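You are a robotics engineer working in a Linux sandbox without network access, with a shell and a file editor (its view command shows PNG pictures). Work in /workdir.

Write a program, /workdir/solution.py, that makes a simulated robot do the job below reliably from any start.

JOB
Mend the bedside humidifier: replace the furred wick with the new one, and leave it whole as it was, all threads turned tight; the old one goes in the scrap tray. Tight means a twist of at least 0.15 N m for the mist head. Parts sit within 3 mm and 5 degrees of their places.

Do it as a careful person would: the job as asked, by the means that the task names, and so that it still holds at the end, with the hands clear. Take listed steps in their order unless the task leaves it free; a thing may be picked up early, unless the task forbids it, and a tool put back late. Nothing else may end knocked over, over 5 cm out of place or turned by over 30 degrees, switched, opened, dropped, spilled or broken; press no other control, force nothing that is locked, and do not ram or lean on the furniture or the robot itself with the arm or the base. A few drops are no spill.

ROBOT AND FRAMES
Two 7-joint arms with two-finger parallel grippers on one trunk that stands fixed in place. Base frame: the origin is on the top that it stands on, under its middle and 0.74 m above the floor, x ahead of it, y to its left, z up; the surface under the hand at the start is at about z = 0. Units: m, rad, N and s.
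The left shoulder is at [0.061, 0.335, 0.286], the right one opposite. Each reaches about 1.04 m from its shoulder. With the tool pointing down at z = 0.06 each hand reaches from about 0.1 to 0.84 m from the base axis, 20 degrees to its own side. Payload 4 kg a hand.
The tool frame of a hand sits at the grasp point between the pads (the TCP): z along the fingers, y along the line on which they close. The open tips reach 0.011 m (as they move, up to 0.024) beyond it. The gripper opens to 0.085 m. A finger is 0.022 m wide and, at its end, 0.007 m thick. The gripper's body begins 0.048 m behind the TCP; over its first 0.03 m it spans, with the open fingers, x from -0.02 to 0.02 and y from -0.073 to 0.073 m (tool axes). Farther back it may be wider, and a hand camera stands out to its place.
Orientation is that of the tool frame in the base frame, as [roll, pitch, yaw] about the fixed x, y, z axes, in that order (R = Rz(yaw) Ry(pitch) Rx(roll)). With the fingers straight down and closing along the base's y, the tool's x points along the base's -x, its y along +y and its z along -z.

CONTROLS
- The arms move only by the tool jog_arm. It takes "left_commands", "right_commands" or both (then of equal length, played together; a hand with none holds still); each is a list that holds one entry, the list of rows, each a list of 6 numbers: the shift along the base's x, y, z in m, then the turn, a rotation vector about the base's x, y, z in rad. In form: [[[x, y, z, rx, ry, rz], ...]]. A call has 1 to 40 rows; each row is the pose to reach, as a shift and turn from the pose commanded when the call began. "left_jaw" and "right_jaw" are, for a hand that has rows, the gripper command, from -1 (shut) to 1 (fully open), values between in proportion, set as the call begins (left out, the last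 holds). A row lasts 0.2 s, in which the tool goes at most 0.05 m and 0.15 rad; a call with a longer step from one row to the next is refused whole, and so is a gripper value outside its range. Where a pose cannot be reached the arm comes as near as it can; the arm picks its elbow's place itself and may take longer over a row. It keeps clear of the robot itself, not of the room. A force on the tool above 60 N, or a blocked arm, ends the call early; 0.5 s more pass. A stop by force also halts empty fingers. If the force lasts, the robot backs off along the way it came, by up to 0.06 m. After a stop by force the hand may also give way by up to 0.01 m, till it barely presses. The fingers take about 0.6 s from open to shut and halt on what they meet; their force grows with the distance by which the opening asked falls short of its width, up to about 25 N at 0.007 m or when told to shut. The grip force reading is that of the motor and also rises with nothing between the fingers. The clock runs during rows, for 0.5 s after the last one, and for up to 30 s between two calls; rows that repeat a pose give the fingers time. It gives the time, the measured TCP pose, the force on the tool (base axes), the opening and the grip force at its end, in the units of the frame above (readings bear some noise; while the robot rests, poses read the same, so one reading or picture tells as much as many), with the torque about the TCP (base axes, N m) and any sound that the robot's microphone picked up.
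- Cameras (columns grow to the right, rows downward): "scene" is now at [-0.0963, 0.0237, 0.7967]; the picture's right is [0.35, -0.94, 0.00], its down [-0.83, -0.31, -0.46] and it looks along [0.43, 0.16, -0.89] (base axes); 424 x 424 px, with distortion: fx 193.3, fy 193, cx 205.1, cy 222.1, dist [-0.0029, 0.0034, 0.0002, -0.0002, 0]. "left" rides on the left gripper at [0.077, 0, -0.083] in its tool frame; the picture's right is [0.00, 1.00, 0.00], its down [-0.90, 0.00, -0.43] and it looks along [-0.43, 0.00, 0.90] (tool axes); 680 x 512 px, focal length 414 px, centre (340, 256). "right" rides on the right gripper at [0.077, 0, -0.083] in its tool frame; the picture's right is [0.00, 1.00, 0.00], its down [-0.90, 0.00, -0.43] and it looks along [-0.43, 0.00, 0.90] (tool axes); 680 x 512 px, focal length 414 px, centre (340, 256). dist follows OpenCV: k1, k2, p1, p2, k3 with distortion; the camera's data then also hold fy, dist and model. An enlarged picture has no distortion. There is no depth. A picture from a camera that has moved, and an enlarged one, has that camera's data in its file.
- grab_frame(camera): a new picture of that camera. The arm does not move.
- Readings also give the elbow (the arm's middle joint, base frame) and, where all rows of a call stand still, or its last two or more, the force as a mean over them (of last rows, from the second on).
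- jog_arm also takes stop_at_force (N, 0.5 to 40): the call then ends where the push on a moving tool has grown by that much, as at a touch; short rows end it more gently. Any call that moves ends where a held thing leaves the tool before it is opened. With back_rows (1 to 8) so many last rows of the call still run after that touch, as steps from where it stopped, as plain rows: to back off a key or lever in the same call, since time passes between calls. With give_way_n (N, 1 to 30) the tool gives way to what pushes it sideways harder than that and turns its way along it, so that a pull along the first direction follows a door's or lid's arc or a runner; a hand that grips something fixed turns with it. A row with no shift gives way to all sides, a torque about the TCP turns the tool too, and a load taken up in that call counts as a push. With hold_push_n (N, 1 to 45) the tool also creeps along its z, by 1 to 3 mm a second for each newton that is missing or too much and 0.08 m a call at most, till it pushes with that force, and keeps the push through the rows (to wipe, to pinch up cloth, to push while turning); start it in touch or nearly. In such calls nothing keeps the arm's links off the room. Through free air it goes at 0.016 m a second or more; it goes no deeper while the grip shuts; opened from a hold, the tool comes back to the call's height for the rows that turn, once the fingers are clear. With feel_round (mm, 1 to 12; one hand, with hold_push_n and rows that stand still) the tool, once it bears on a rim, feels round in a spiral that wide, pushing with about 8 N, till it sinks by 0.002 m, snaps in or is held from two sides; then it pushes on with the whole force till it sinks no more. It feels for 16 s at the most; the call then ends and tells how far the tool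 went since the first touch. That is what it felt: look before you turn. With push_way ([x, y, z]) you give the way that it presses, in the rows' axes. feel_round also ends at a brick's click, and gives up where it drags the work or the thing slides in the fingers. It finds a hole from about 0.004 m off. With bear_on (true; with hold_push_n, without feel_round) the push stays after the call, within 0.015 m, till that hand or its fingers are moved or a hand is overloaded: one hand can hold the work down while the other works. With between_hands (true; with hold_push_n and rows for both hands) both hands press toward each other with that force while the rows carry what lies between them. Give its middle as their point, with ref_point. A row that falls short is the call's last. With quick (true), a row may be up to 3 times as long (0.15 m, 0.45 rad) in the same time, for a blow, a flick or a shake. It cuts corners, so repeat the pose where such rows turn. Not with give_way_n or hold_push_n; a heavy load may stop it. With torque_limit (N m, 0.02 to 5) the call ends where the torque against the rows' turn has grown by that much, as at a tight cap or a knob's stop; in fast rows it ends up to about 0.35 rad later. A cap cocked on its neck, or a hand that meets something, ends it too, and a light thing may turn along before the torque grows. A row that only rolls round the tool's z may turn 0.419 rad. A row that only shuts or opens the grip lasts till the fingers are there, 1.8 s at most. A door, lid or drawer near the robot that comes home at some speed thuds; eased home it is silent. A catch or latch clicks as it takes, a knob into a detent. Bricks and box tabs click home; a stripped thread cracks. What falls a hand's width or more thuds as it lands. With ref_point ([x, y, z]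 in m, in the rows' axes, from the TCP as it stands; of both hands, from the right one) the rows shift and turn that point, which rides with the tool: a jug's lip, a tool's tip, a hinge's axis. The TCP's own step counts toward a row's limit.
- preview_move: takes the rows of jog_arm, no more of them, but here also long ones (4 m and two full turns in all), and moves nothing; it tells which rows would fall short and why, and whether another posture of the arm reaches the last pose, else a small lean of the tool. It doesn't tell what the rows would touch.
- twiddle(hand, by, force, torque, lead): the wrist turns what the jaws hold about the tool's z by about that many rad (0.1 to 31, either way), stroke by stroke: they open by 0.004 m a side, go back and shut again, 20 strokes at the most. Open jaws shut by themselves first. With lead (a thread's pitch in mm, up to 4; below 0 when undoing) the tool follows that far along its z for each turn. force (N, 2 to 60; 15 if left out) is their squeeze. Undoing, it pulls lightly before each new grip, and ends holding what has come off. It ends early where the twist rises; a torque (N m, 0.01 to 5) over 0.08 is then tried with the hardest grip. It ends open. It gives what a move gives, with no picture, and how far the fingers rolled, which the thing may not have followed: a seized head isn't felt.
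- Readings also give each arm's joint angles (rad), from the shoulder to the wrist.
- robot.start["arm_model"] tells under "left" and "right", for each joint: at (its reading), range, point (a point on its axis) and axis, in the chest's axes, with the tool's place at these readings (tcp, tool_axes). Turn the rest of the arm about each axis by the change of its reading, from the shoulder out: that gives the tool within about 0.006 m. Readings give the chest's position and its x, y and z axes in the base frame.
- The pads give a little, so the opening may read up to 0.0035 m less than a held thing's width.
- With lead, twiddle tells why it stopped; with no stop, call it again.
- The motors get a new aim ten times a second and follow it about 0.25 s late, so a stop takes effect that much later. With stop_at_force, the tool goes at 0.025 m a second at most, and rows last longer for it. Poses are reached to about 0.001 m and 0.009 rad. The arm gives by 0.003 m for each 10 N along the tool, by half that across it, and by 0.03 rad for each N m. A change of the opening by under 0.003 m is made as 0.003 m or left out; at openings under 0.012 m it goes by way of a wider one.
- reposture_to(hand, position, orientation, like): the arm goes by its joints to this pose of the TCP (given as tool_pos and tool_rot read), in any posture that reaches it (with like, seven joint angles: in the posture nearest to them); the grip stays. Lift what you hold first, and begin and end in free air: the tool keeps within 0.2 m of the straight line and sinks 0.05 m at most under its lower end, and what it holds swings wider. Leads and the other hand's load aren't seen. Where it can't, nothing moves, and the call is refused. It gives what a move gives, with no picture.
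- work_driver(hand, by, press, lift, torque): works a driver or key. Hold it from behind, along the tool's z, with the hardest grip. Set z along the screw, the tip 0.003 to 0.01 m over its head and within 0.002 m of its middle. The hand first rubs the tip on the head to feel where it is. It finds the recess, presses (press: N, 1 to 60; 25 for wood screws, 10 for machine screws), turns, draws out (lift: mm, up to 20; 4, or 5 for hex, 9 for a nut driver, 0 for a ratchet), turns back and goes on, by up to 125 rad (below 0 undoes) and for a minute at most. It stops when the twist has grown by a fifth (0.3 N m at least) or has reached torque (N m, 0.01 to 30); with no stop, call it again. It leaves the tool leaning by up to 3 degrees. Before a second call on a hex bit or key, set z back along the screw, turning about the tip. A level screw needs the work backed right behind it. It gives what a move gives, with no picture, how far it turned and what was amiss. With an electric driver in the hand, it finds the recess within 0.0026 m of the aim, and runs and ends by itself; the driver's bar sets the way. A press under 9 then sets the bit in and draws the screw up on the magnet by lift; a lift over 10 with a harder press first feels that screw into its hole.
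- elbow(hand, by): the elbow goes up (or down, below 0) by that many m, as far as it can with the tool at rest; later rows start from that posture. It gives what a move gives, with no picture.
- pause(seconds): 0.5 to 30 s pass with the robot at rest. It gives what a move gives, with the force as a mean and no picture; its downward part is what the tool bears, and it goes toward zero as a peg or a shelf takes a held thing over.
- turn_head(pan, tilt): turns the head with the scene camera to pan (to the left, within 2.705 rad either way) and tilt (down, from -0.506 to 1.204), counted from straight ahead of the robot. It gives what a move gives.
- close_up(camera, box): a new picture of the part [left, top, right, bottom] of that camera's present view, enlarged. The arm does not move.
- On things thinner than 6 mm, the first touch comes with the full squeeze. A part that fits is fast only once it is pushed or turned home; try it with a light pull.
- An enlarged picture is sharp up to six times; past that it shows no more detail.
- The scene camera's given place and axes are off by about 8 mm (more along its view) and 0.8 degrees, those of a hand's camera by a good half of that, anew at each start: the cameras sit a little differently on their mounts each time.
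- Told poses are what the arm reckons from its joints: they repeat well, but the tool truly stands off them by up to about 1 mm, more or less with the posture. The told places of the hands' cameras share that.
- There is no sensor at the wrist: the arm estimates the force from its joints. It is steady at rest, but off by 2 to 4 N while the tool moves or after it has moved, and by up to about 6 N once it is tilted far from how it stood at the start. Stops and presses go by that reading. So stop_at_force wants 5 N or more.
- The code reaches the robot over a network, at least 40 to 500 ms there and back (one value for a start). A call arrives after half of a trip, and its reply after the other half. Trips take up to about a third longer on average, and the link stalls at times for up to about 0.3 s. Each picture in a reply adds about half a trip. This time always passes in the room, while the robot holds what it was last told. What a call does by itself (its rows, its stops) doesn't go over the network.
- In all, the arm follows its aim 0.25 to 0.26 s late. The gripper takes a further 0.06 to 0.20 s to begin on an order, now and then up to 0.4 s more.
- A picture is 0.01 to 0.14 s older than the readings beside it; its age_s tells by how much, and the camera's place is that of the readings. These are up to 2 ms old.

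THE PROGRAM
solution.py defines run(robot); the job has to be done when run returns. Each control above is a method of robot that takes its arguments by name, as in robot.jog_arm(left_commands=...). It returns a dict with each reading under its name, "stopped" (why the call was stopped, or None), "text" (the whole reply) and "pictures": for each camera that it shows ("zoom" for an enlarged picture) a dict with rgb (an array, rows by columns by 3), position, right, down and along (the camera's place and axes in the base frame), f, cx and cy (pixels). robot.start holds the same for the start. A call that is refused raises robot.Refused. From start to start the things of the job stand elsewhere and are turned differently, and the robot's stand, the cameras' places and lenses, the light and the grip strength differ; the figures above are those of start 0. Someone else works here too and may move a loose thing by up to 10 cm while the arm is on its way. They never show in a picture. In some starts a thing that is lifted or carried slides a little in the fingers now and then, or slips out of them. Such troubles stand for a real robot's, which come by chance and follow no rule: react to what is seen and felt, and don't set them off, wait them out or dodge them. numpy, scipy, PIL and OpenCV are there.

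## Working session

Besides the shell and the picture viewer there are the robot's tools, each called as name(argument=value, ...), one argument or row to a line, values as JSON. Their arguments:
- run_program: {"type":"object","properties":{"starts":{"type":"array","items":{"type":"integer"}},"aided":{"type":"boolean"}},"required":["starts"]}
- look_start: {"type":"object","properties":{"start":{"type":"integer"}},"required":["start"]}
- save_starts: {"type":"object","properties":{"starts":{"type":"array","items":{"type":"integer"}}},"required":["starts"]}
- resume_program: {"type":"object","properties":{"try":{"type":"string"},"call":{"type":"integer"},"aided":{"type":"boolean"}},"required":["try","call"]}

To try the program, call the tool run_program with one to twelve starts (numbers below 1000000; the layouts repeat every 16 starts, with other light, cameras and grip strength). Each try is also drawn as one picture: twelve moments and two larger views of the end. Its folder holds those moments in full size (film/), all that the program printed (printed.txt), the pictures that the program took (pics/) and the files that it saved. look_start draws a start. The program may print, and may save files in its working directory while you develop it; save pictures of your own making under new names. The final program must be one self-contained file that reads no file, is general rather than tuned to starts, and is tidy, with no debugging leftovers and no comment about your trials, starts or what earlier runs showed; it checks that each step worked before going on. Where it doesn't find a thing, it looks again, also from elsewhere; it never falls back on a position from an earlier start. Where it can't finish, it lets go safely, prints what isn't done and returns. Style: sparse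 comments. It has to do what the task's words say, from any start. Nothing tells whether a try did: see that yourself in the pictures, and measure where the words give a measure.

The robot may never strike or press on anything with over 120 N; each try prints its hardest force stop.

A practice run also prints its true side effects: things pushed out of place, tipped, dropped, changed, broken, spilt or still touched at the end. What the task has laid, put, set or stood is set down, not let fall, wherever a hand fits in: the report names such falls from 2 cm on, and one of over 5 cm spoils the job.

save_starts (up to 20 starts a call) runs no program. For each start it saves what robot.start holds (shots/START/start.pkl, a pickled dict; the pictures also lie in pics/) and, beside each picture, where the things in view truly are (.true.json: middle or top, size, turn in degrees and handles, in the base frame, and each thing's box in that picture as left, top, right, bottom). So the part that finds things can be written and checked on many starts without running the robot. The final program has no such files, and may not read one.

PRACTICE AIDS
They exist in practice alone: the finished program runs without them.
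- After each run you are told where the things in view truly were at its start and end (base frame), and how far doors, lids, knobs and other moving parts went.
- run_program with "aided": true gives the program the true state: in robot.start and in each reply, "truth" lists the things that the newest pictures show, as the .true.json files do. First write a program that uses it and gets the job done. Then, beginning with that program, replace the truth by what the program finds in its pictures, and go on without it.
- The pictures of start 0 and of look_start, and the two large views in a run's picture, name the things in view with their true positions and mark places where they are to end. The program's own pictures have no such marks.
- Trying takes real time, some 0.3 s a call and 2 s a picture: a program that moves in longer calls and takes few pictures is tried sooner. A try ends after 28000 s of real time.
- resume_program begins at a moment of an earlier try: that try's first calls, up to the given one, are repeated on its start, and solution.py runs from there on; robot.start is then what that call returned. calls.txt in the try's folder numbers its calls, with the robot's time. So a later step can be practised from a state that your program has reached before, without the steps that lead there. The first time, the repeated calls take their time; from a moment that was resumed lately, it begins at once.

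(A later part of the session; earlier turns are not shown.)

```bash
cd /workdir; cat src/j_job.py src/i_plan.py
```

```text
class Job:
    def __init__(self, robot):
        self.scene = Scene()
        self.arms = Arms(robot, self.scene)
        self.eyes = Eyes(robot, self.scene, self.arms)
        self.planner = Planner(self.scene, self.arms)
        self.calibrated = set()
        self.thread = "tight"

    def over(self, point, height, turn=0.0, pitch=0.0):
        stance = np.r_[point[:2], height, 0, pitch]
        stance[3] = self.arms.bearing(stance) + turn
        return stance

    def go(self, stance):
        path = np.isfinite(self.arms.strain(stance)) and self.arms.way(stance)
        if path:
            self.arms.follow(path, OPEN)
        return bool(path)

    def prepare(self):
        arms, eyes, scene = self.arms, self.eyes, self.scene
        for arms.side in ("left", "right"):
            arms.park()
        overhead = eyes.first_look()
        strains = {}
        for arms.side in ("left", "right"):
            places = [scene.poses[name] for name in ("body", "body", "tray", "new wick") if name in scene.poses]
            strains[arms.side] = sum(min(arms.strain(self.over(place, 0.15)), 2) for place in places)
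        arms.side = min(strains, key=strains.get)
        views = self.calibrate(overhead)
        eyes.track("tray", [overhead])
        eyes.review([overhead])
        eyes.find_sockets([overhead, views[0]])

    def calibrate(self, overhead=None):
        views = []
        for height, turn, pitch in ((0.34, 1.3, 0), (0.23, 1.3, 0), (0.23, -1.3, 0), (0.25, -0.6, 0.3), (0.23, 0, 0)):
            if self.go(self.over(self.scene.poses["body"], height, turn, pitch)):
                views.append(self.eyes.look(self.arms.side))
        if len(views) < 3 or not self.eyes.calibrate(views, overhead):
            raise Trouble("the hand camera could not be set up")
        self.calibrated.add(self.arms.side)
        return views

    def choose_hand(self, name, goal):
        arms, costs = self.arms, {}
        own = arms.side
        for arms.side in (own, "right" if own == "left" else "left"):
            grasps = self.planner.grasps(name, goal)
            costs[arms.side] = grasps[0][0] + 2.5 * (arms.side != own) if grasps else np.inf
            if costs[own] < 5:
                break
        arms.side, best = own, min(costs, key=costs.get)
        if best != own:
            arms.park()
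            arms.side = best
        if best not in self.calibrated:
            self.calibrate()

    def approach(self, options, hover, look):
        """Hover over the best reachable option and look, until the choice stays where the hand is."""
        for looked in range(5):
            for _, stance, *rest in options()[:12]:
                above = np.r_[stance[:2], hover(stance), stance[3:]]
                shift = np.abs(above - self.arms.stance())
                if looked and (shift < [0.006, 0.006, 0.012, 0.08, 0.08]).all() and self.arms.reaches([stance]):
                    return stance, *rest
                path = self.arms.way(above, [stance])
                if path:
                    break
            else:
                raise Trouble("there is no way to get there")
            self.arms.follow(path, None if self.arms.load else OPEN)
            look()
        raise Trouble("things do not stay where they are")

    def grip(self, name, goal):
        """Shut the fingers on a part; gives its pose in the hand."""
        arms, eyes, scene = self.arms, self.eyes, self.scene
        width = GRIPS[name][0]

        def look():
            last = scene.where(name)
            views = eyes.both(last)
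            if not (eyes.sight(name, views) or eyes.sight(name, views, wide=True, near=last)):
                raise Trouble(f"the {name} is not where it was")
            eyes.review([eyes.overhead()], skip=name)
            if self.next_step() != (name, goal):
                raise Surprise

        self.choose_hand(name, goal)
        stance, held = self.approach(lambda: self.planner.grasps(name, goal), lambda stance: max(stance[2] + 0.05, 0.135), look)
        arms.jaws(width + ROOM)
        if arms.lower(stance, 9) > 0.003:
            raise Trouble(f"something is in the way to the {name}")
        arms.jaws(0)
        if abs(arms.read("width") - width + 0.001) > 0.004:
            raise Trouble(f"the fingers missed the {name}")
        return held

    def put(self, goal):
        arms, eyes, scene = self.arms, self.eyes, self.scene
        name, shape = arms.load, SHAPES[arms.load]

        def hover(stance):
            top = BOARD_TOP + scene.shape("body").z[-1] + 0.015 if goal == "seat" else 0.11
            return top - (shape.skin(arms.held) @ tool_axes(stance))[:, 2].min()

        def look():
            views = eyes.both(arms.carried() - [0, 0, 0.04, 0, 0, 0])
            eyes.in_hand(views)
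            if goal in ("seat", "tray"):
                eyes.track("body" if goal == "seat" else goal, views)
            eyes.review([eyes.overhead()], skip="body" if goal == "seat" else goal)

        # The head first comes to rest on top of its thread; the wick slides the last bit by itself.
        slack = {"hood": 0.003, "mist head": 0.0095}.get(name, 0.012) if goal == "seat" else 0.006
        for _ in range(4):
            stance, = self.approach(lambda: self.planner.placings(goal), hover, look)
            if arms.lower(stance - [0, 0, 0.005, 0, 0], 7) < 0.005 + slack:
                break
            arms.rise(hover(stance) - arms.stance()[2])
        else:
            raise Trouble(f"the {name} does not go down")
        self.let_go()

    def let_go(self):
        arms, name = self.arms, self.arms.load
        self.scene.poses[name] = arms.release()
        arms.rise(max(0.05, 0.135 - arms.stance()[2]))
        if not self.eyes.sight(name, self.eyes.both(self.scene.poses[name])):
            self.scene.forget(name)
            raise Trouble(f"the {name} did not stay where it was put")

    def carry(self, name, goal):
        held = self.grip(name, goal)
        if name == "mist head" and name in self.scene.fitted:
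            self.unscrew()
        self.scene.forget(name)
        self.arms.load, self.arms.held = name, held * [1, 0, 1, 1, 0, 1]
        self.put(goal)

    def unscrew(self):
        """Break the head loose while pressing, so that the body stays put, then twirl it off."""
        arms, self.thread = self.arms, "loose"
        if self.scene.fitted["mist head"] < SEATS["mist head"] + 0.004:
            arms.twist(0.0, 8)
            arms.twist(0.5, 8)
        for _ in range(4):
            if "still held" in arms.call("twiddle", hand=arms.side, by=-25, lead=-THREAD, force=20):
                return
        raise Trouble("the mist head does not come off")

    def tighten(self):
        arms, eyes, scene = self.arms, self.eyes, self.scene
        self.grip("mist head", None)
        for _ in range(4):
            if "rose to the torque" in arms.call("twiddle", hand=arms.side, by=26, lead=THREAD, force=20, torque=0.22):
                break
        else:
            raise Trouble("the mist head does not get tight")
        arms.jaws(0)
        arms.twist(0.0, 4)
        arms.twist(-0.26, 4)
        arms.jaws(GRIPS["mist head"][0] + ROOM)
        arms.rise(0.05)
        if not eyes.sight("mist head", eyes.both(scene.seat("mist head"))):
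            raise Trouble("the mist head is not where it was")
        self.thread = "tight" if scene.fitted.get("mist head", 1) < SEATS["mist head"] + 0.003 else "jammed"

    def next_step(self):
        """The part to see to and where it is to go; None when all is done."""
        scene = self.scene
        head = scene.where("mist head")
        aside = {name: (name, "aside") for name in SHAPES}
        if head is not None and head[5] < -0.5:
            aside["mist head"] = "mist head", "over"
        if "new wick" not in scene.fitted or self.thread == "jammed":
            for name in ("hood", "mist head"):
                if not scene.stands(name):
                    return aside[name]
        if not scene.scrapped():
            return "old wick", "tray"
        for name in ("new wick", "mist head", "hood"):
            if name not in scene.fitted:
                return (name, "seat") if scene.stands(name) else aside[name]
            if name == "mist head" and self.thread != "tight":
                return name, None
        return None

    def find(self, name):
        """Look for a lost thing from above, then all over the table with the hand's camera."""
        arms, eyes, scene = self.arms, self.eyes, self.scene

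        def spot(view):
            return eyes.track(name, [view], True) if name == "tray" else eyes.sight(name, [view], wide=True)

        arms.park()
        if spot(eyes.overhead()) or spot(eyes.look("scene")):
            return
        for x, y in grid((0.25, 0.45, 0.62), (-0.35, -0.12, 0.12, 0.35)):
            if self.go(self.over(np.array([x, y]), 0.3)) and spot(eyes.look(arms.side)):
                return
        raise Trouble(f"the {name} is nowhere to be seen")

    def survey(self):
        """Get out of the view and check on everything."""
        self.arms.park()
        if not self.calibrated:
            return
        view, scene = self.eyes.overhead(), self.scene
        top = max(scene.fitted, key=SEATS.get, default=None)
        self.eyes.track("body", [view]) or self.eyes.track("body", [view], wide=True)
        if top and not self.eyes.unchanged(top, view):
            self.eyes.sight(top, [view], wide=True)
        self.eyes.review([view], drop=True)

    def back_off(self):
        """Set down what is held, and get the fingers clear."""
        arms = self.arms
        if arms.load:
            try:
                return self.put("aside")
            except Trouble as trouble:
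                print(f"{trouble}; setting down on the spot")
        if arms.load:
            arms.lower(arms.stance() * [1, 1, 0, 1, 1], 7)
            self.let_go()
        elif arms.read("finger_force") > 5 and arms.read("width") > 0.01:
            arms.jaws(arms.read("width") + ROOM)
        if arms.stance()[2] < 0.2:
            arms.rise(0.21 - arms.stance()[2])

    def advance(self):
        """Do the next thing; True once nothing is left."""
        scene = self.scene
        if not self.calibrated:
            self.prepare()
        if self.next_step() is None:
            self.survey()
            return self.next_step() is None
        name, goal = self.next_step()
        lost = [thing for thing in (name, goal) if thing in (*SHAPES, "tray") and scene.where(thing) is None]
        if lost:
            self.find(lost[0])
        elif goal is None:
            self.tighten()
        else:
            self.carry(name, goal)
        return False


def run(robot):
    job, troubles, shaken = Job(robot), 0, False
    for _ in range(60):
        try:
            if shaken:
                job.back_off()
                job.survey()
                shaken = False
            if troubles >= 12:
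                break
            if job.advance():
                print("The wick is replaced, the mist head is tight and the hood is back on.")
                return
        except Surprise:
            pass
        except Trouble as trouble:
            print(f"{trouble}; looking again")
            troubles, shaken = troubles + 1, True
    print("Not done:", job.next_step())

class Planner:
    """Chooses where the hand stands to take a part and to set it down."""

    def __init__(self, scene, arms):
        self.scene, self.arms = scene, arms

    @staticmethod
    def crowding(scene, name, stances):
        width, lifts = GRIPS[name][0], (0.0, 0.02, 0.045, 0.075)
        wide, shut = hand_cloud(width + ROOM), hand_cloud(width)
        tips = wide[:, 2] > -0.012
        near = np.minimum(scene.clearance(stances, wide[tips], (), lifts), scene.clearance(stances, shut[shut[:, 2] > 0], (name,)))
        far = scene.clearance(stances, wide[~tips], (), lifts)
        return np.where((near > 0.001) & (far > 0.006), 40 * np.maximum(0.012 - near, 0) + 40 * np.maximum(0.025 - far, 0), np.inf)

    def cheapest(self, scene, name, stances, cost, count):
        """The best few stances with room for the hand, as (cost, stance)."""
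        order = np.argsort(cost)[:min(np.isfinite(cost).sum(), 200)]
        found = []
        for i in range(0, len(order), 12):
            some = order[i:i + 12]
            if len(found) >= count and cost[some[0]] + 0.2 > found[count - 1][0]:
                break
            found += [pair for pair in zip(cost[some] + self.crowding(scene, name, stances[some]), stances[some]) if pair[0] < 99]
            found.sort(key=lambda pair: pair[0])
        return found[:count]

    def holds(self, name, pose, plumb):
        """For each way that the part can lie between the fingers: its pose there, the stances, and their costs."""
        (width, depth), here = GRIPS[name], self.arms.stance()
        upright = abs(pose[5]) > 0.995
        turns = (here[3] if upright else np.arctan2(pose[4], pose[3])) + np.arange(24) * np.pi / 12
        ends = (-1,) if name == "mist head" and pose[5] < -0.5 else (1, -1) if name in STUBS and pose[5] < 0.5 else (1,)
        pitches = (0.0,) if plumb else np.arange(-8, 9) * 0.13
        options = grid(ends, pitches, (0, 0.015, 0.04) if name in STUBS else (0,), (0,) if upright else (0, 0.003, 0.006))
        for end, pitch, deeper, higher in options:
            for turn in [turns] if upright else [turns[:1], turns[12:13], turns[1:12], turns[13:]]:
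                stances = np.c_[np.zeros((len(turn), 3)), turn, pitch + 0 * turn]
                axes = tool_axes(stances)
                axis = axes @ (end * pose[3:])
                along = SHAPES[name].z[-1] - depth - deeper + 0.011 * np.abs(axis[:, ::2]).sum(1, keepdims=True)
                offset = axes[:, 2] * (fingertip(width) - 0.011) - along * end * pose[3:] - higher * UP
                stances[:, :3] = pose[:3] - offset
                stances = self.arms.unwound(stances)
                cost = self.arms.strain(stances) + 0.1 * np.abs(stances[:, 3] - here[3]) + 0.8 * pitch ** 2 + 0.4 * (pitch != 0) + 40 * higher - 3 * deeper
                cost = np.where((np.abs(axis[:, 1]) < 0.12) & (axis[:, 2] < 0.2), cost + 3 * np.abs(axis[:, 1]), np.inf)
                if np.isfinite(cost.min()):
                    yield np.r_[axes[cost.argmin()] @ offset[cost.argmin()], axis[cost.argmin()]], stances, cost

    def targets(self, name, goal):
        """Where the part may end (x, y, floor, cost), and by how much its gripped end may lean there."""
        scene = self.scene
        if goal == "seat":
            return np.r_[scene.poses["body"][:2], BOARD_TOP + SEATS[name], 0][None], (0.0,)
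        if goal == "tray":
            offsets = grid((-0.012, 0, 0.012), (-0.012, 0, 0.012), (TRAY_FLOOR,))
            return np.c_[scene.poses["tray"][:3] + offsets, np.zeros(9)], (-1.5, -1.3, 1.3, 1.5)
        return scene.spots(name), (-np.pi / 2, np.pi / 2) if goal == "over" else (0.0,)

    def settings(self, name, goal, held, start, targets):
        """Stances that bring the held part to its goal, and their costs."""
        shape, (places, leans) = SHAPES[name], targets
        index, turn, lean = grid(np.arange(len(places)), start[3] + np.arange(24) * np.pi / 12, leans).T
        places = places[index.astype(int)]
        wanted = lean - np.arctan2(held[3], -held[5])
        stances = np.c_[places[:, :3], turn, np.clip(wanted, -1.05, 1.05)]
        axes = tool_axes(stances)
        axis = held[3:] @ axes
        stances[:, :3] += shape.z[-1] * (axis - UP) if goal == "seat" else shape.depth(axis)[:, None] * UP
        cost = places[:, 3] + 0.8 * stances[:, 4] ** 2
        if goal == "tray":
            inset = self.scene.inset("tray", shape.corners(np.c_[stances[:, :3], axis])).min(1)
            cost += np.where(inset > 0.008, 40 * np.maximum(0.02 - inset, 0), np.inf) + 2 * np.abs(np.cos(lean))
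        stances[:, :3] -= held[:3] @ axes
        stances = self.arms.unwound(stances)
        cost += self.arms.strain(stances) + 2 * np.linalg.norm((stances - start)[:, :2], axis=1)
        cost += (1.5 if name == "hood" else 0.15) * np.abs(stances[:, 3] - start[3])
        short = np.abs(wanted - stances[:, 4])
        return stances, np.where(short < (0.35 if (name, goal) == ("hood", "aside") else 0.03), cost + 5 * short, np.inf)

    def grasps(self, name, goal):
        """The best stances for taking a part so that it can go on to its goal, as (cost, stance, pose in the hand)."""
        pose, before, after = self.scene.where(name), self.scene.without(name), self.scene.without(name)
        before.poses[name] = pose
        targets = goal and self.targets(name, goal)
        ranked = []
        for held, stances, cost in self.holds(name, pose, goal is None or name == "mist head" and name in self.scene.fitted):
            onward = self.settings(name, goal, held, stances[cost.argmin()], targets)[1].min() if goal else 0
            ranked.append((cost.min() + onward, held, stances, cost))
        found = []
        for least, held, stances, cost in sorted(ranked, key=lambda hold: hold[0]):
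            if least > 99 or len(found) > 5 and least + 0.5 > found[0][0]:
                break
            for first, stance in self.cheapest(before, name, stances, cost, 3):
                onward = self.cheapest(after, name, *self.settings(name, goal, held, stance, targets), 1) if goal else [(0,)]
                if not onward:
                    break
                found.append((first + onward[0][0], stance, held))
            found.sort(key=lambda grasp: grasp[0])
        return found

    def placings(self, goal):
        name = self.arms.load
        options = self.settings(name, goal, self.arms.held, self.arms.stance(), self.targets(name, goal))
        return self.cheapest(self.scene, name, *options, 10)
```

```bash
cd /workdir; cat src/b_shapes.py src/c_view.py src/d_models.py
```

```text
# Shapes. A pose is six numbers: a position, then the axis of a round thing or the heading of a flat one.

class Round:
    """A solid of revolution, given by its profile (r, z) and the circles that show as edges."""

    def __init__(self, profile, rings, colour=None, painted=None):
        self.profile = np.array(profile, float)
        self.r, self.z = self.profile.T
        self.size = float(np.hypot(self.r, self.z - (self.z[0] + self.z[-1]) / 2).max())
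        self.span = self.top = float(np.hypot(self.r, self.z).max())
        self.colour = colour
        rim = []
        for r, z in rings:
            count = int(np.clip(r / 0.0012, 18, 40))
            rim += [(r, z, a, 2 * np.pi * r / count) for a in np.linspace(0, 2 * np.pi, count, endpoint=False)]
        r, z, a, length = np.array(rim).T
        self.rim = np.c_[r * np.cos(a), r * np.sin(a), z]
        self.rim_way = np.c_[-np.sin(a), np.cos(a), 0 * a] * length[:, None]
        sides = []
        for low, high in zip(self.profile, self.profile[1:]):
            count = int((high[1] - low[1]) / 0.005)
            sides += [(*(low + (high - low) * (i + 0.5) / count), *((high - low) / count), side)
                      for i in range(count) for side in (-1, 1)]
        self.sides = np.array(sides)
        if colour:
            a, z = grid(np.arange(6) * np.pi / 3, np.linspace(*(painted or (self.z[0], self.z[-1])), 9)[1::2]).T
            r = 0.75 * self.radius(z)
            self.core = np.c_[r * np.cos(a + 40 * z), r * np.sin(a + 40 * z), z]

    def radius(self, z):
        return np.interp(z, self.z, self.r, left=0.0, right=0.0)

    @staticmethod
    def axes(poses, toward):
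        axis = poses[:, 3:]
        first = unit(toward - (toward * axis).sum(-1, keepdims=True) * axis)
        return np.stack([first, np.cross(axis, first), axis], 1)

    def outline(self, poses, eye):
        """Edge points, their tangents scaled by the length they stand for, and which of them the eye can see."""
        axes = self.axes(poses, eye - poses[:, :3])
        eyes = np.einsum("nij,nj->ni", axes, eye - poses[:, :3])
        r, z, dr, dz, side = self.sides.T
        cos = (r + dr / dz * (eyes[:, 2:] - z)) / np.maximum(eyes[:, :1], 1e-6)
        shows = np.abs(cos) < 0.98
        cos = np.clip(cos, -1, 1)
        sin = side * np.sqrt(1 - cos ** 2)
        each = np.ones((len(poses), 1, 1))
        points = np.concatenate([self.rim * each, np.stack([r * cos, r * sin, z + 0 * cos], -1)], 1)
        ways = np.concatenate([self.rim_way * each, np.stack([dr * cos, dr * sin, dz + 0 * cos], -1)], 1)
        shows = np.concatenate([np.ones((len(poses), len(self.rim)), bool), shows], 1)
        rays = unit(eyes[:, None] - points)
        for step in (0.002, 0.005, 0.011, 0.02, 0.032, 0.046, 0.064):
            if step < 1.5 * self.size:
                probe = points + step * rays
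                shows &= np.hypot(probe[..., 0], probe[..., 1]) > self.radius(probe[..., 2]) - 2e-4
        return poses[:, None, :3] + points @ axes, ways @ axes, shows

    def inside(self, poses):
        return poses[:, None, :3] + self.core @ self.axes(poses, ASKEW)

    def hulls(self, pose):
        """Convex point clouds, one for each stretch of the profile."""
        a = np.arange(16) * np.pi / 8
        axes = self.axes(pose[None], ASKEW)[0]
        rings = [pose[:3] + np.c_[r * np.cos(a), r * np.sin(a), z + 0 * a] @ axes for r, z in self.profile]
        return [np.r_[low, high] for low, high in zip(rings, rings[1:])]

    def corners(self, poses):
        i, a = grid(np.arange(len(self.r)), np.arange(8) * np.pi / 4).T
        r, z = self.profile[i.astype(int)].T
        return poses[:, None, :3] + np.c_[r * np.cos(a), r * np.sin(a), z] @ self.axes(poses, UP + 0.01 * ASKEW)

    def skin(self, pose):
        z, share, a = grid(np.linspace(self.z[0], self.z[-1], 8), (0.5, 1), np.arange(16) * np.pi / 8).T
        r = share * self.radius(z)
        return pose[:3] + np.c_[r * np.cos(a), r * np.sin(a), z] @ self.axes(pose[None], ASKEW)[0]

    def distance(self, pose, points):
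        offset = points - pose[:3]
        z = offset @ pose[3:]
        r = np.linalg.norm(offset - z[..., None] * pose[3:], axis=-1)
        gap = np.full(r.shape, np.inf)
        corners = np.r_[[[0, self.z[0]]], self.profile, [[0, self.z[-1]]]]
        for (r0, z0), (dr, dz) in zip(corners, np.diff(corners, axis=0)):
            t = np.clip(((r - r0) * dr + (z - z0) * dz) / (dr * dr + dz * dz + 1e-12), 0, 1)
            gap = np.minimum(gap, np.hypot(r - r0 - t * dr, z - z0 - t * dz))
        return np.where(r < self.radius(z), -gap, gap)

    def depth(self, axis):
        """How far the lowest point lies under the position."""
        up = np.asarray(axis)[..., 2:]
        return (self.r * np.sqrt(np.maximum(1 - up ** 2, 0)) - self.z * up).max(-1)


class Flat:
    """A thing that stays level, given by closed edge loops and by boxes (middle, half size) that it fills."""
    colour = None

    def __init__(self, loops, boxes, step):
        points, ways = [], []
        for loop in map(np.array, loops):
            for start, way in zip(loop, np.roll(loop, -1, 0) - loop):
                count = max(int(np.linalg.norm(way) / step), 1)
                points += [start + way * (0.06 + 0.88 * (i + 0.5) / count) for i in range(count)]
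                ways += [way / count] * count
        self.points, self.ways = np.array(points), np.array(ways)
        self.size = float(np.linalg.norm(self.points, axis=1).max())
        self.boxes = np.array(boxes, float)
        corners = np.abs(self.boxes[:, :3]) + self.boxes[:, 3:]
        self.span, self.top = float(np.linalg.norm(corners, axis=1).max()), float(corners[:, 2].max())

    @staticmethod
    def axes(poses):
        ahead = poses[:, 3:]
        return np.stack([ahead, np.cross(UP, ahead), UP + 0 * ahead], 1)

    def outline(self, poses, eye):
        axes = self.axes(poses)
        return poses[:, None, :3] + self.points @ axes, self.ways @ axes, np.ones((len(poses), len(self.points)), bool)

    def hulls(self, pose):
        corners = grid((-1, 1), (-1, 1), (-1, 1))
        return [pose[:3] + (box[:3] + corners * box[3:]) @ self.axes(pose[None])[0] for box in self.boxes]

    def distance(self, pose, points):
        local = (points - pose[:3]) @ self.axes(pose[None])[0].T
        out = np.abs(local[..., None, :] - self.boxes[:, :3]) - self.boxes[:, 3:]
        return (np.linalg.norm(np.maximum(out, 0), axis=-1) + np.minimum(out.max(-1), 0)).min(-1)


def rectangle(x, y, z):
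    return [(x, y, z), (-x, y, z), (-x, -y, z), (x, -y, z)]


class View:
    """One picture with its camera, its edge fields and a map of what stands in front."""

    def __init__(self, camera, picture, mount):
        self.camera = camera
        self.told = np.array([picture["right"], picture["down"], picture["along"]]), np.array(picture["position"])
        self.f, self.middle = picture["f"], np.array([picture["cx"], picture["cy"]]) - 0.5
        self.mount(mount)
        image = cv2.GaussianBlur(np.asarray(picture["rgb"], np.float32), (0, 0), 0.9)
        self.tone = cv2.transform(np.log(image + 6), np.array([[1, -1, 0], [0, 1, -1], [0, 1, 0]], np.float32))
        self.grounds = np.tile(np.median(self.tone, axis=(0, 1)), (2, 1))
        self.robot = []
        self.cover([])
        level = cv2.GaussianBlur(image, (0, 0), 3) + 20
        mix = np.array([[0.33, 0.34, 0.33], [1.3, -1.3, 0], [0.5, 0.5, -1]], np.float32)
        self.gx, self.gy = (cv2.transform(cv2.Scharr(image, -1, dx, 1 - dx, scale=1 / 32) / level, mix) for dx in (1, 0))
        xx, yy, xy = ((a * b).sum(-1) for a, b in ((self.gx, self.gx), (self.gy, self.gy), (self.gx, self.gy)))
        self.faint = max(3 * float(np.median(np.sqrt(xx + yy))), 0.02)
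        self.grain = np.dstack([xx - yy, 2 * xy]) / (xx + yy + self.faint ** 2)[..., None]
        self.fields = {}

    def mount(self, error):
        """Correct the told camera by a shift and a turn in its own axes."""
        axes, eye = self.told
        self.eye = eye + error[:3] @ axes
        self.axes = Rotation.from_rotvec(error[3:]).as_matrix() @ axes

    def project(self, points):
        local = (points - self.eye) @ self.axes.T
        depth = np.maximum(local[..., 2], 1e-3)
        return self.middle + self.f * local[..., :2] / depth[..., None], depth

    def trace(self, points, ways):
        """Pixels, depths, unit tangents in the picture, and the tangents' foreshortened lengths in metres."""
        pixels, depth = self.project(points)
        along = self.project(points + 0.1 * ways)[0] - pixels
        length = np.linalg.norm(along, axis=-1) + 1e-9
        return pixels, depth, along / length[..., None], 10 * length * depth / self.f

    def on_level(self, pixels, z):
        rays = np.c_[(np.atleast_2d(pixels) - self.middle) / self.f, np.ones(len(np.atleast_2d(pixels)))] @ self.axes
        return self.eye + rays * ((z - self.eye[2]) / np.minimum(rays[:, 2], -1e-3))[:, None]

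    def cover(self, hulls):
        """Note that these hulls and the robot hide what lies behind them."""
        self.front = np.full(self.tone.shape[:2], 9.0, np.float32)
        for pixels, depth in sorted(map(self.project, hulls + self.robot), key=lambda seen: -seen[1].mean()):
            if depth.min() > 0.01:
                corners = cv2.convexHull(np.clip(pixels, -9999, 9999).astype(np.int32))
                cv2.fillConvexPoly(self.front, corners, float(depth.mean()))

    def sample(self, image, pixels):
        limit = np.array(image.shape[1::-1]) - 1
        index = np.clip(pixels + 0.5, 0, limit).astype(np.int32)
        return image[index[..., 1], index[..., 0]]

    def sees(self, pixels, depth):
        framed = ((pixels > 2) & (pixels < np.array(self.front.shape[::-1]) - 3)).all(-1)
        return framed & (self.sample(self.front, pixels) > depth)

    def field(self, spread):
        """Edge directions, smeared over so many pixels."""
        spread = round(max(spread, 0.5) * 2) / 2
        if spread not in self.fields:
            field = cv2.GaussianBlur(self.grain, (0, 0), spread) * np.hypot(1, spread / 1.7)
            self.fields[spread] = field / np.maximum(np.linalg.norm(field, axis=-1, keepdims=True), 1)
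        return self.fields[spread]

    def likeness(self, colour):
        """How much each pixel looks like this colour (0 to 1), judged against the board's wood."""
        if colour not in self.fields:
            red, yellow, light = np.moveaxis(self.tone - self.grounds[0], -1, 0)
            if colour == "green":
                tests = (-0.06 - red) / 0.04, (yellow + 0.13) / 0.05
            elif colour == "red":
                tests = (red - 0.28) / 0.1, (red - 0.8 * yellow) / 0.1
            elif colour == "brown":
                tests = (yellow - 0.04) / 0.08, (red + 0.02) / 0.04, (0.36 - red) / 0.08, (-0.25 - light) / 0.2
            else:
                unlike = ((np.abs(self.tone - ground) / [0.06, 0.06, 0.15]).max(-1) - 0.5 for ground in self.grounds)
                tests = (0.12 - yellow) / 0.06, (red + 0.16) / 0.04, (0.12 - red) / 0.05, (light + 1.5) / 0.4, *unlike
            self.fields[colour] = np.clip(np.min(tests, axis=0), 0, 1)
        return self.fields[colour]


def support(shape, poses, views, spread):
    """How well edges follow the outline at each pose (0 to 1), and the share of it that is in sight."""
    found, seen, whole = np.zeros((3, len(poses)))
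    for view in views:
        field = view.field(spread * view.f / np.median(view.project(poses[:, :3])[1]))
        for i in range(0, len(poses), 1000):
            points, ways, shows = shape.outline(poses[i:i + 1000], view.eye)
            pixels, depth, way, length = view.trace(points, ways)
            grain = view.sample(field, pixels)
            match = grain[..., 0] * (way[..., 1] ** 2 - way[..., 0] ** 2) - 2 * grain[..., 1] * way[..., 0] * way[..., 1]
            weight = length * shows * view.sees(pixels, depth)
            found[i:i + 1000] += (match * weight).sum(1)
            seen[i:i + 1000] += weight.sum(1)
            whole[i:i + 1000] += (length * shows).sum(1)
    return found / (np.maximum(seen, 0.35 * whole) + 0.015), seen / (whole + 1e-9)


def moved(pose, change):
    change = np.asarray(change)
    axis = Rotation.from_rotvec(change[..., 3:]).apply(np.array(pose[..., 3:]))
    return np.concatenate([pose[..., :3] + change[..., :3], axis], -1)


def match_edges(shape, pose, view, reach):
    """For the outline's points, the best edge within reach along their normals."""
    points, ways, shows = (item[0] for item in shape.outline(pose[None], view.eye))
    pixels, depth, way, length = view.trace(points, ways)
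    keep = shows & view.sees(pixels, depth)
    if keep.sum() < 4:
        return None
    points, pixels, depth, way, length = (item[keep] for item in (points, pixels, depth, way, length))
    normal = way[:, ::-1] * [1, -1]
    span = max(reach * view.f / np.median(depth), 1.5)
    steps = np.arange(-int(2 * span) - 1, int(2 * span) + 2) / 2
    slope = 0
    for aside in (-1.5, 0, 1.5):
        where = (pixels[:, None] + aside * way[:, None] + steps[:, None] * normal[:, None]).astype(np.float32)
        gx, gy = (cv2.remap(g, where, None, cv2.INTER_LINEAR) for g in (view.gx, view.gy))
        slope = slope + (gx * normal[:, :1, None] + gy * normal[:, 1:, None]) / 3
    slope = np.linalg.norm(slope, axis=-1)
    before, here, after = slope[:, :-2], slope[:, 1:-1], slope[:, 2:]
    merit = (here >= before) * (here > after) * here / (here + 2 * view.faint) * np.exp(-(steps[1:-1] / span) ** 2)
    best = np.arange(len(points)), merit.argmax(1)
    before, here, after = before[best], here[best], after[best]
    shift = steps[1:-1][best[1]] + np.clip(0.25 * (after - before) / np.maximum(2 * here - before - after, 1e-9), -0.3, 0.3)
    weight = (merit[best] > 0) * here ** 2 / (here ** 2 + view.faint ** 2) * np.minimum(length / 0.004, 1)
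    return points - pose[:3], pixels + shift[:, None] * normal, normal, depth / view.f, np.sqrt(weight)


def adjust(things, views, reaches, mounts=None, loose=()):
    """Fit things (shape, pose, freedoms) and the mounts of the loose cameras (name: doubts) to the edges."""
    sizes = [len(freedoms) for _, _, freedoms in things] + [6] * len(loose)

    def apply(x):
        parts = np.split(x, np.cumsum(sizes)[:-1])
        for name, part in zip(loose, parts[len(things):]):
            mounts[name] = part * loose[name]
        for view in views:
            if view.camera in loose:
                view.mount(mounts[view.camera])
        return [part @ freedoms for part, (_, _, freedoms) in zip(parts, things)]

    def misses(x):
        changes = apply(x)
        out = [x * 0.7]
        for i, view, turn, (arms, goals, normals, scale, weight) in matches:
            spin = Rotation.from_rotvec(changes[i][3:]).as_matrix() @ turn.T
            pixels = view.project(things[i][1][:3] + changes[i][:3] + arms @ spin.T)[0]
            miss = ((pixels - goals) * normals).sum(1) / np.maximum(0.3 * reach / scale, 0.5)
            out.append(weight * np.sign(miss) * np.sqrt(np.log1p(miss ** 2)))
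        return np.concatenate(out)

    x = np.concatenate([np.zeros(sum(sizes[:len(things)]))] + [mounts[name] / loose[name] for name in loose])
    for reach in reaches:
        matches = [(i, view, Rotation.from_rotvec(change[3:]).as_matrix(), found)
                   for i, ((shape, pose, _), change) in enumerate(zip(things, apply(x))) for view in views
                   for found in [match_edges(shape, moved(pose, change), view, reach)] if found]
        x = least_squares(misses, x, max_nfev=8).x
    return [moved(pose, change) for (_, pose, _), change in zip(things, apply(x))]


def turned(profile, marks=(), colour=None, painted=None):
    return Round(profile, list(profile) + list(marks), colour, painted)


def raised(points, by):
    return [(r, z + by) for r, z in points]


HOOD_PROFILE = [(0.056, -0.041), (0.056, -0.011), (0.017, 0.019), (0.017, 0.041)]
HOOD_MARKS = [(0.0107, 0.041)]
HEAD_PROFILE = [(0.022, -0.017), (0.022, 0.017)]
HEAD_MARKS = [(0.006, 0.017)]
WICK_PROFILE = [(0.011, -0.042), (0.011, 0.042)]
SEATS = {"hood": 0.109, "mist head": 0.095, "old wick": 0.065, "new wick": 0.065}
RESTS = {name: np.array([0, 2.2] if name == "hood" else [0, np.pi / 2, np.pi]) for name in SEATS}
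SHAPES = {"hood": turned(HOOD_PROFILE, HOOD_MARKS, "green", (-0.041, 0.012)),
          "mist head": turned(HEAD_PROFILE, HEAD_MARKS + [(0.016, -0.017)], "red"),
          "old wick": turned(WICK_PROFILE, colour="brown"),
          "new wick": turned(WICK_PROFILE, colour="white")}
# What shows of a wick that sits in the neck.
STUBS = {name: Round([(0.011, 0.028), WICK_PROFILE[1]], WICK_PROFILE[1:], SHAPES[name].colour)
         for name in ("old wick", "new wick")}


def body_shape(top):
    """The body, from its foot, with the named part uppermost on it."""
    tank = [(0.056, 0.002), (0.056, 0.067)]
    shoulder = tank + [(0.052, 0.068), (0.052, 0.075), (0.016, 0.076)]
    neck = shoulder + [(0.016, 0.092)]
    edges = tank + [(0.051, 0.076)]
    if top == "hood":
        above = raised(HOOD_PROFILE, SEATS[top])
        return Round(tank[:1] + above, tank[:1] + above + raised(HOOD_MARKS, SEATS[top]), "green", (0.07, 0.12))
    if top == "mist head":
        above = raised(HEAD_PROFILE, SEATS[top])
        return Round(shoulder + above, edges + above + raised(HEAD_MARKS, SEATS[top]))
    if top:
        return Round(neck + [(0.011, 0.0921), (0.011, 0.107)], edges + neck[-2:] + [(0.011, 0.107)])
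    return Round(neck, edges + neck[-2:] + [(0.0125, 0.092)])


BODIES = {top: body_shape(top) for top in (None, *SHAPES)}
SOCKET = turned([(0.018, 0.0), (0.018, 0.022)], [(0.012, 0.022)])
BOARD = Flat([rectangle(0.28, 0.15, BOARD_TOP)], [(0, 0, 0.005, 0.28, 0.15, 0.005)], 0.025)
TRAY = Flat([rectangle(0.0635, 0.0535, 0.025)],
            [(0, 0, 0.002, 0.065, 0.055, 0.002)]
            + [(side * 0.0635, 0, 0.0125, 0.0015, 0.055, 0.0125) for side in (-1, 1)]
            + [(0, side * 0.0535, 0.0125, 0.065, 0.0015, 0.0125) for side in (-1, 1)], 0.008)
LEAFLET = Flat([[(0.21, -0.093, 0.002), (-0.21, -0.093, 0.002), (-0.21, 0.05, 0.265), (0.21, 0.05, 0.265)]],
               [(0, 0.011 * i, 0.022 + 0.044 * i, 0.21, 0.096 - 0.013 * i, 0.022) for i in range(6)], 0.025)
MAST = Flat([rectangle(0.065, 0.05, 0.1)], [(0, 0, 0.05, 0.065, 0.05, 0.05), (-0.04, 0, 0.22, 0.05, 0.035, 0.12)], 0.1)
FURNITURE = {"board": BOARD, "tray": TRAY, "leaflet": LEAFLET, "mast": MAST, "socket 1": SOCKET, "socket 2": SOCKET}


def fingertip(width):
    """How far the fingers reach beyond the tool's point at this opening."""
    return np.sqrt(0.057 ** 2 - (width / 2 - 0.0063) ** 2) - 0.033


def hand_boxes(width):
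    """The hand as boxes (low corner, high corner) in the tool's axes; the fingers come first."""
    tip, gap = fingertip(width), width / 2
    finger = [((-0.011, gap, tip - 0.038), (0.011, gap + 0.007, tip)),
              ((-0.008, gap + 0.007, tip - 0.04), (0.008, gap + 0.014, tip - 0.008)),
              ((-0.014, gap, tip - 0.06), (0.014, gap + 0.028, tip - 0.038)),
              ((-0.02, gap * 0.6, -0.078), (0.02, max(gap + 0.031, 0.063), tip - 0.056))]
    rest = [((-0.02, -0.04, -0.08), (0.02, 0.04, -0.048)), ((-0.038, -0.042, -0.24), (0.038, 0.042, -0.08)),
            ((0.035, -0.02, -0.11), (0.1, 0.02, -0.068)), ((0.03, -0.045, -0.165), (0.08, 0.045, -0.115)),
            ((-0.056, -0.018, -0.115), (-0.03, 0.018, -0.07)), ((-0.055, -0.055, -0.37), (0.055, 0.055, -0.24))]
    return np.r_[finger, np.array(finger) * [1, -1, 1], rest]


def hand_cloud(width):
    points = []
    for low, high in hand_boxes(width):
        step = 0.008 if high[2] > -0.02 else 0.022 if high[2] > -0.2 else 0.045
        share = grid(*(np.linspace(0, 1, int(np.ceil(abs(side) / step)) + 1) for side in high - low))
        points.append(low + share[((share == 0) | (share == 1)).any(1)] * (high - low))
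    return np.concatenate(points)


def tool_axes(stances):
    """A stance is the tool's point, the bearing of its camera side, and its pitch (camera down is positive)."""
    c, s = np.cos(stances[..., 3]), np.sin(stances[..., 3])
    cp, sp = np.cos(stances[..., 4]), np.sin(stances[..., 4])
    return np.stack([np.stack(row, -1) for row in ((c * cp, s * cp, -sp), (s, -c, 0 * c), (-c * sp, -s * sp, -cp))], -2)
```

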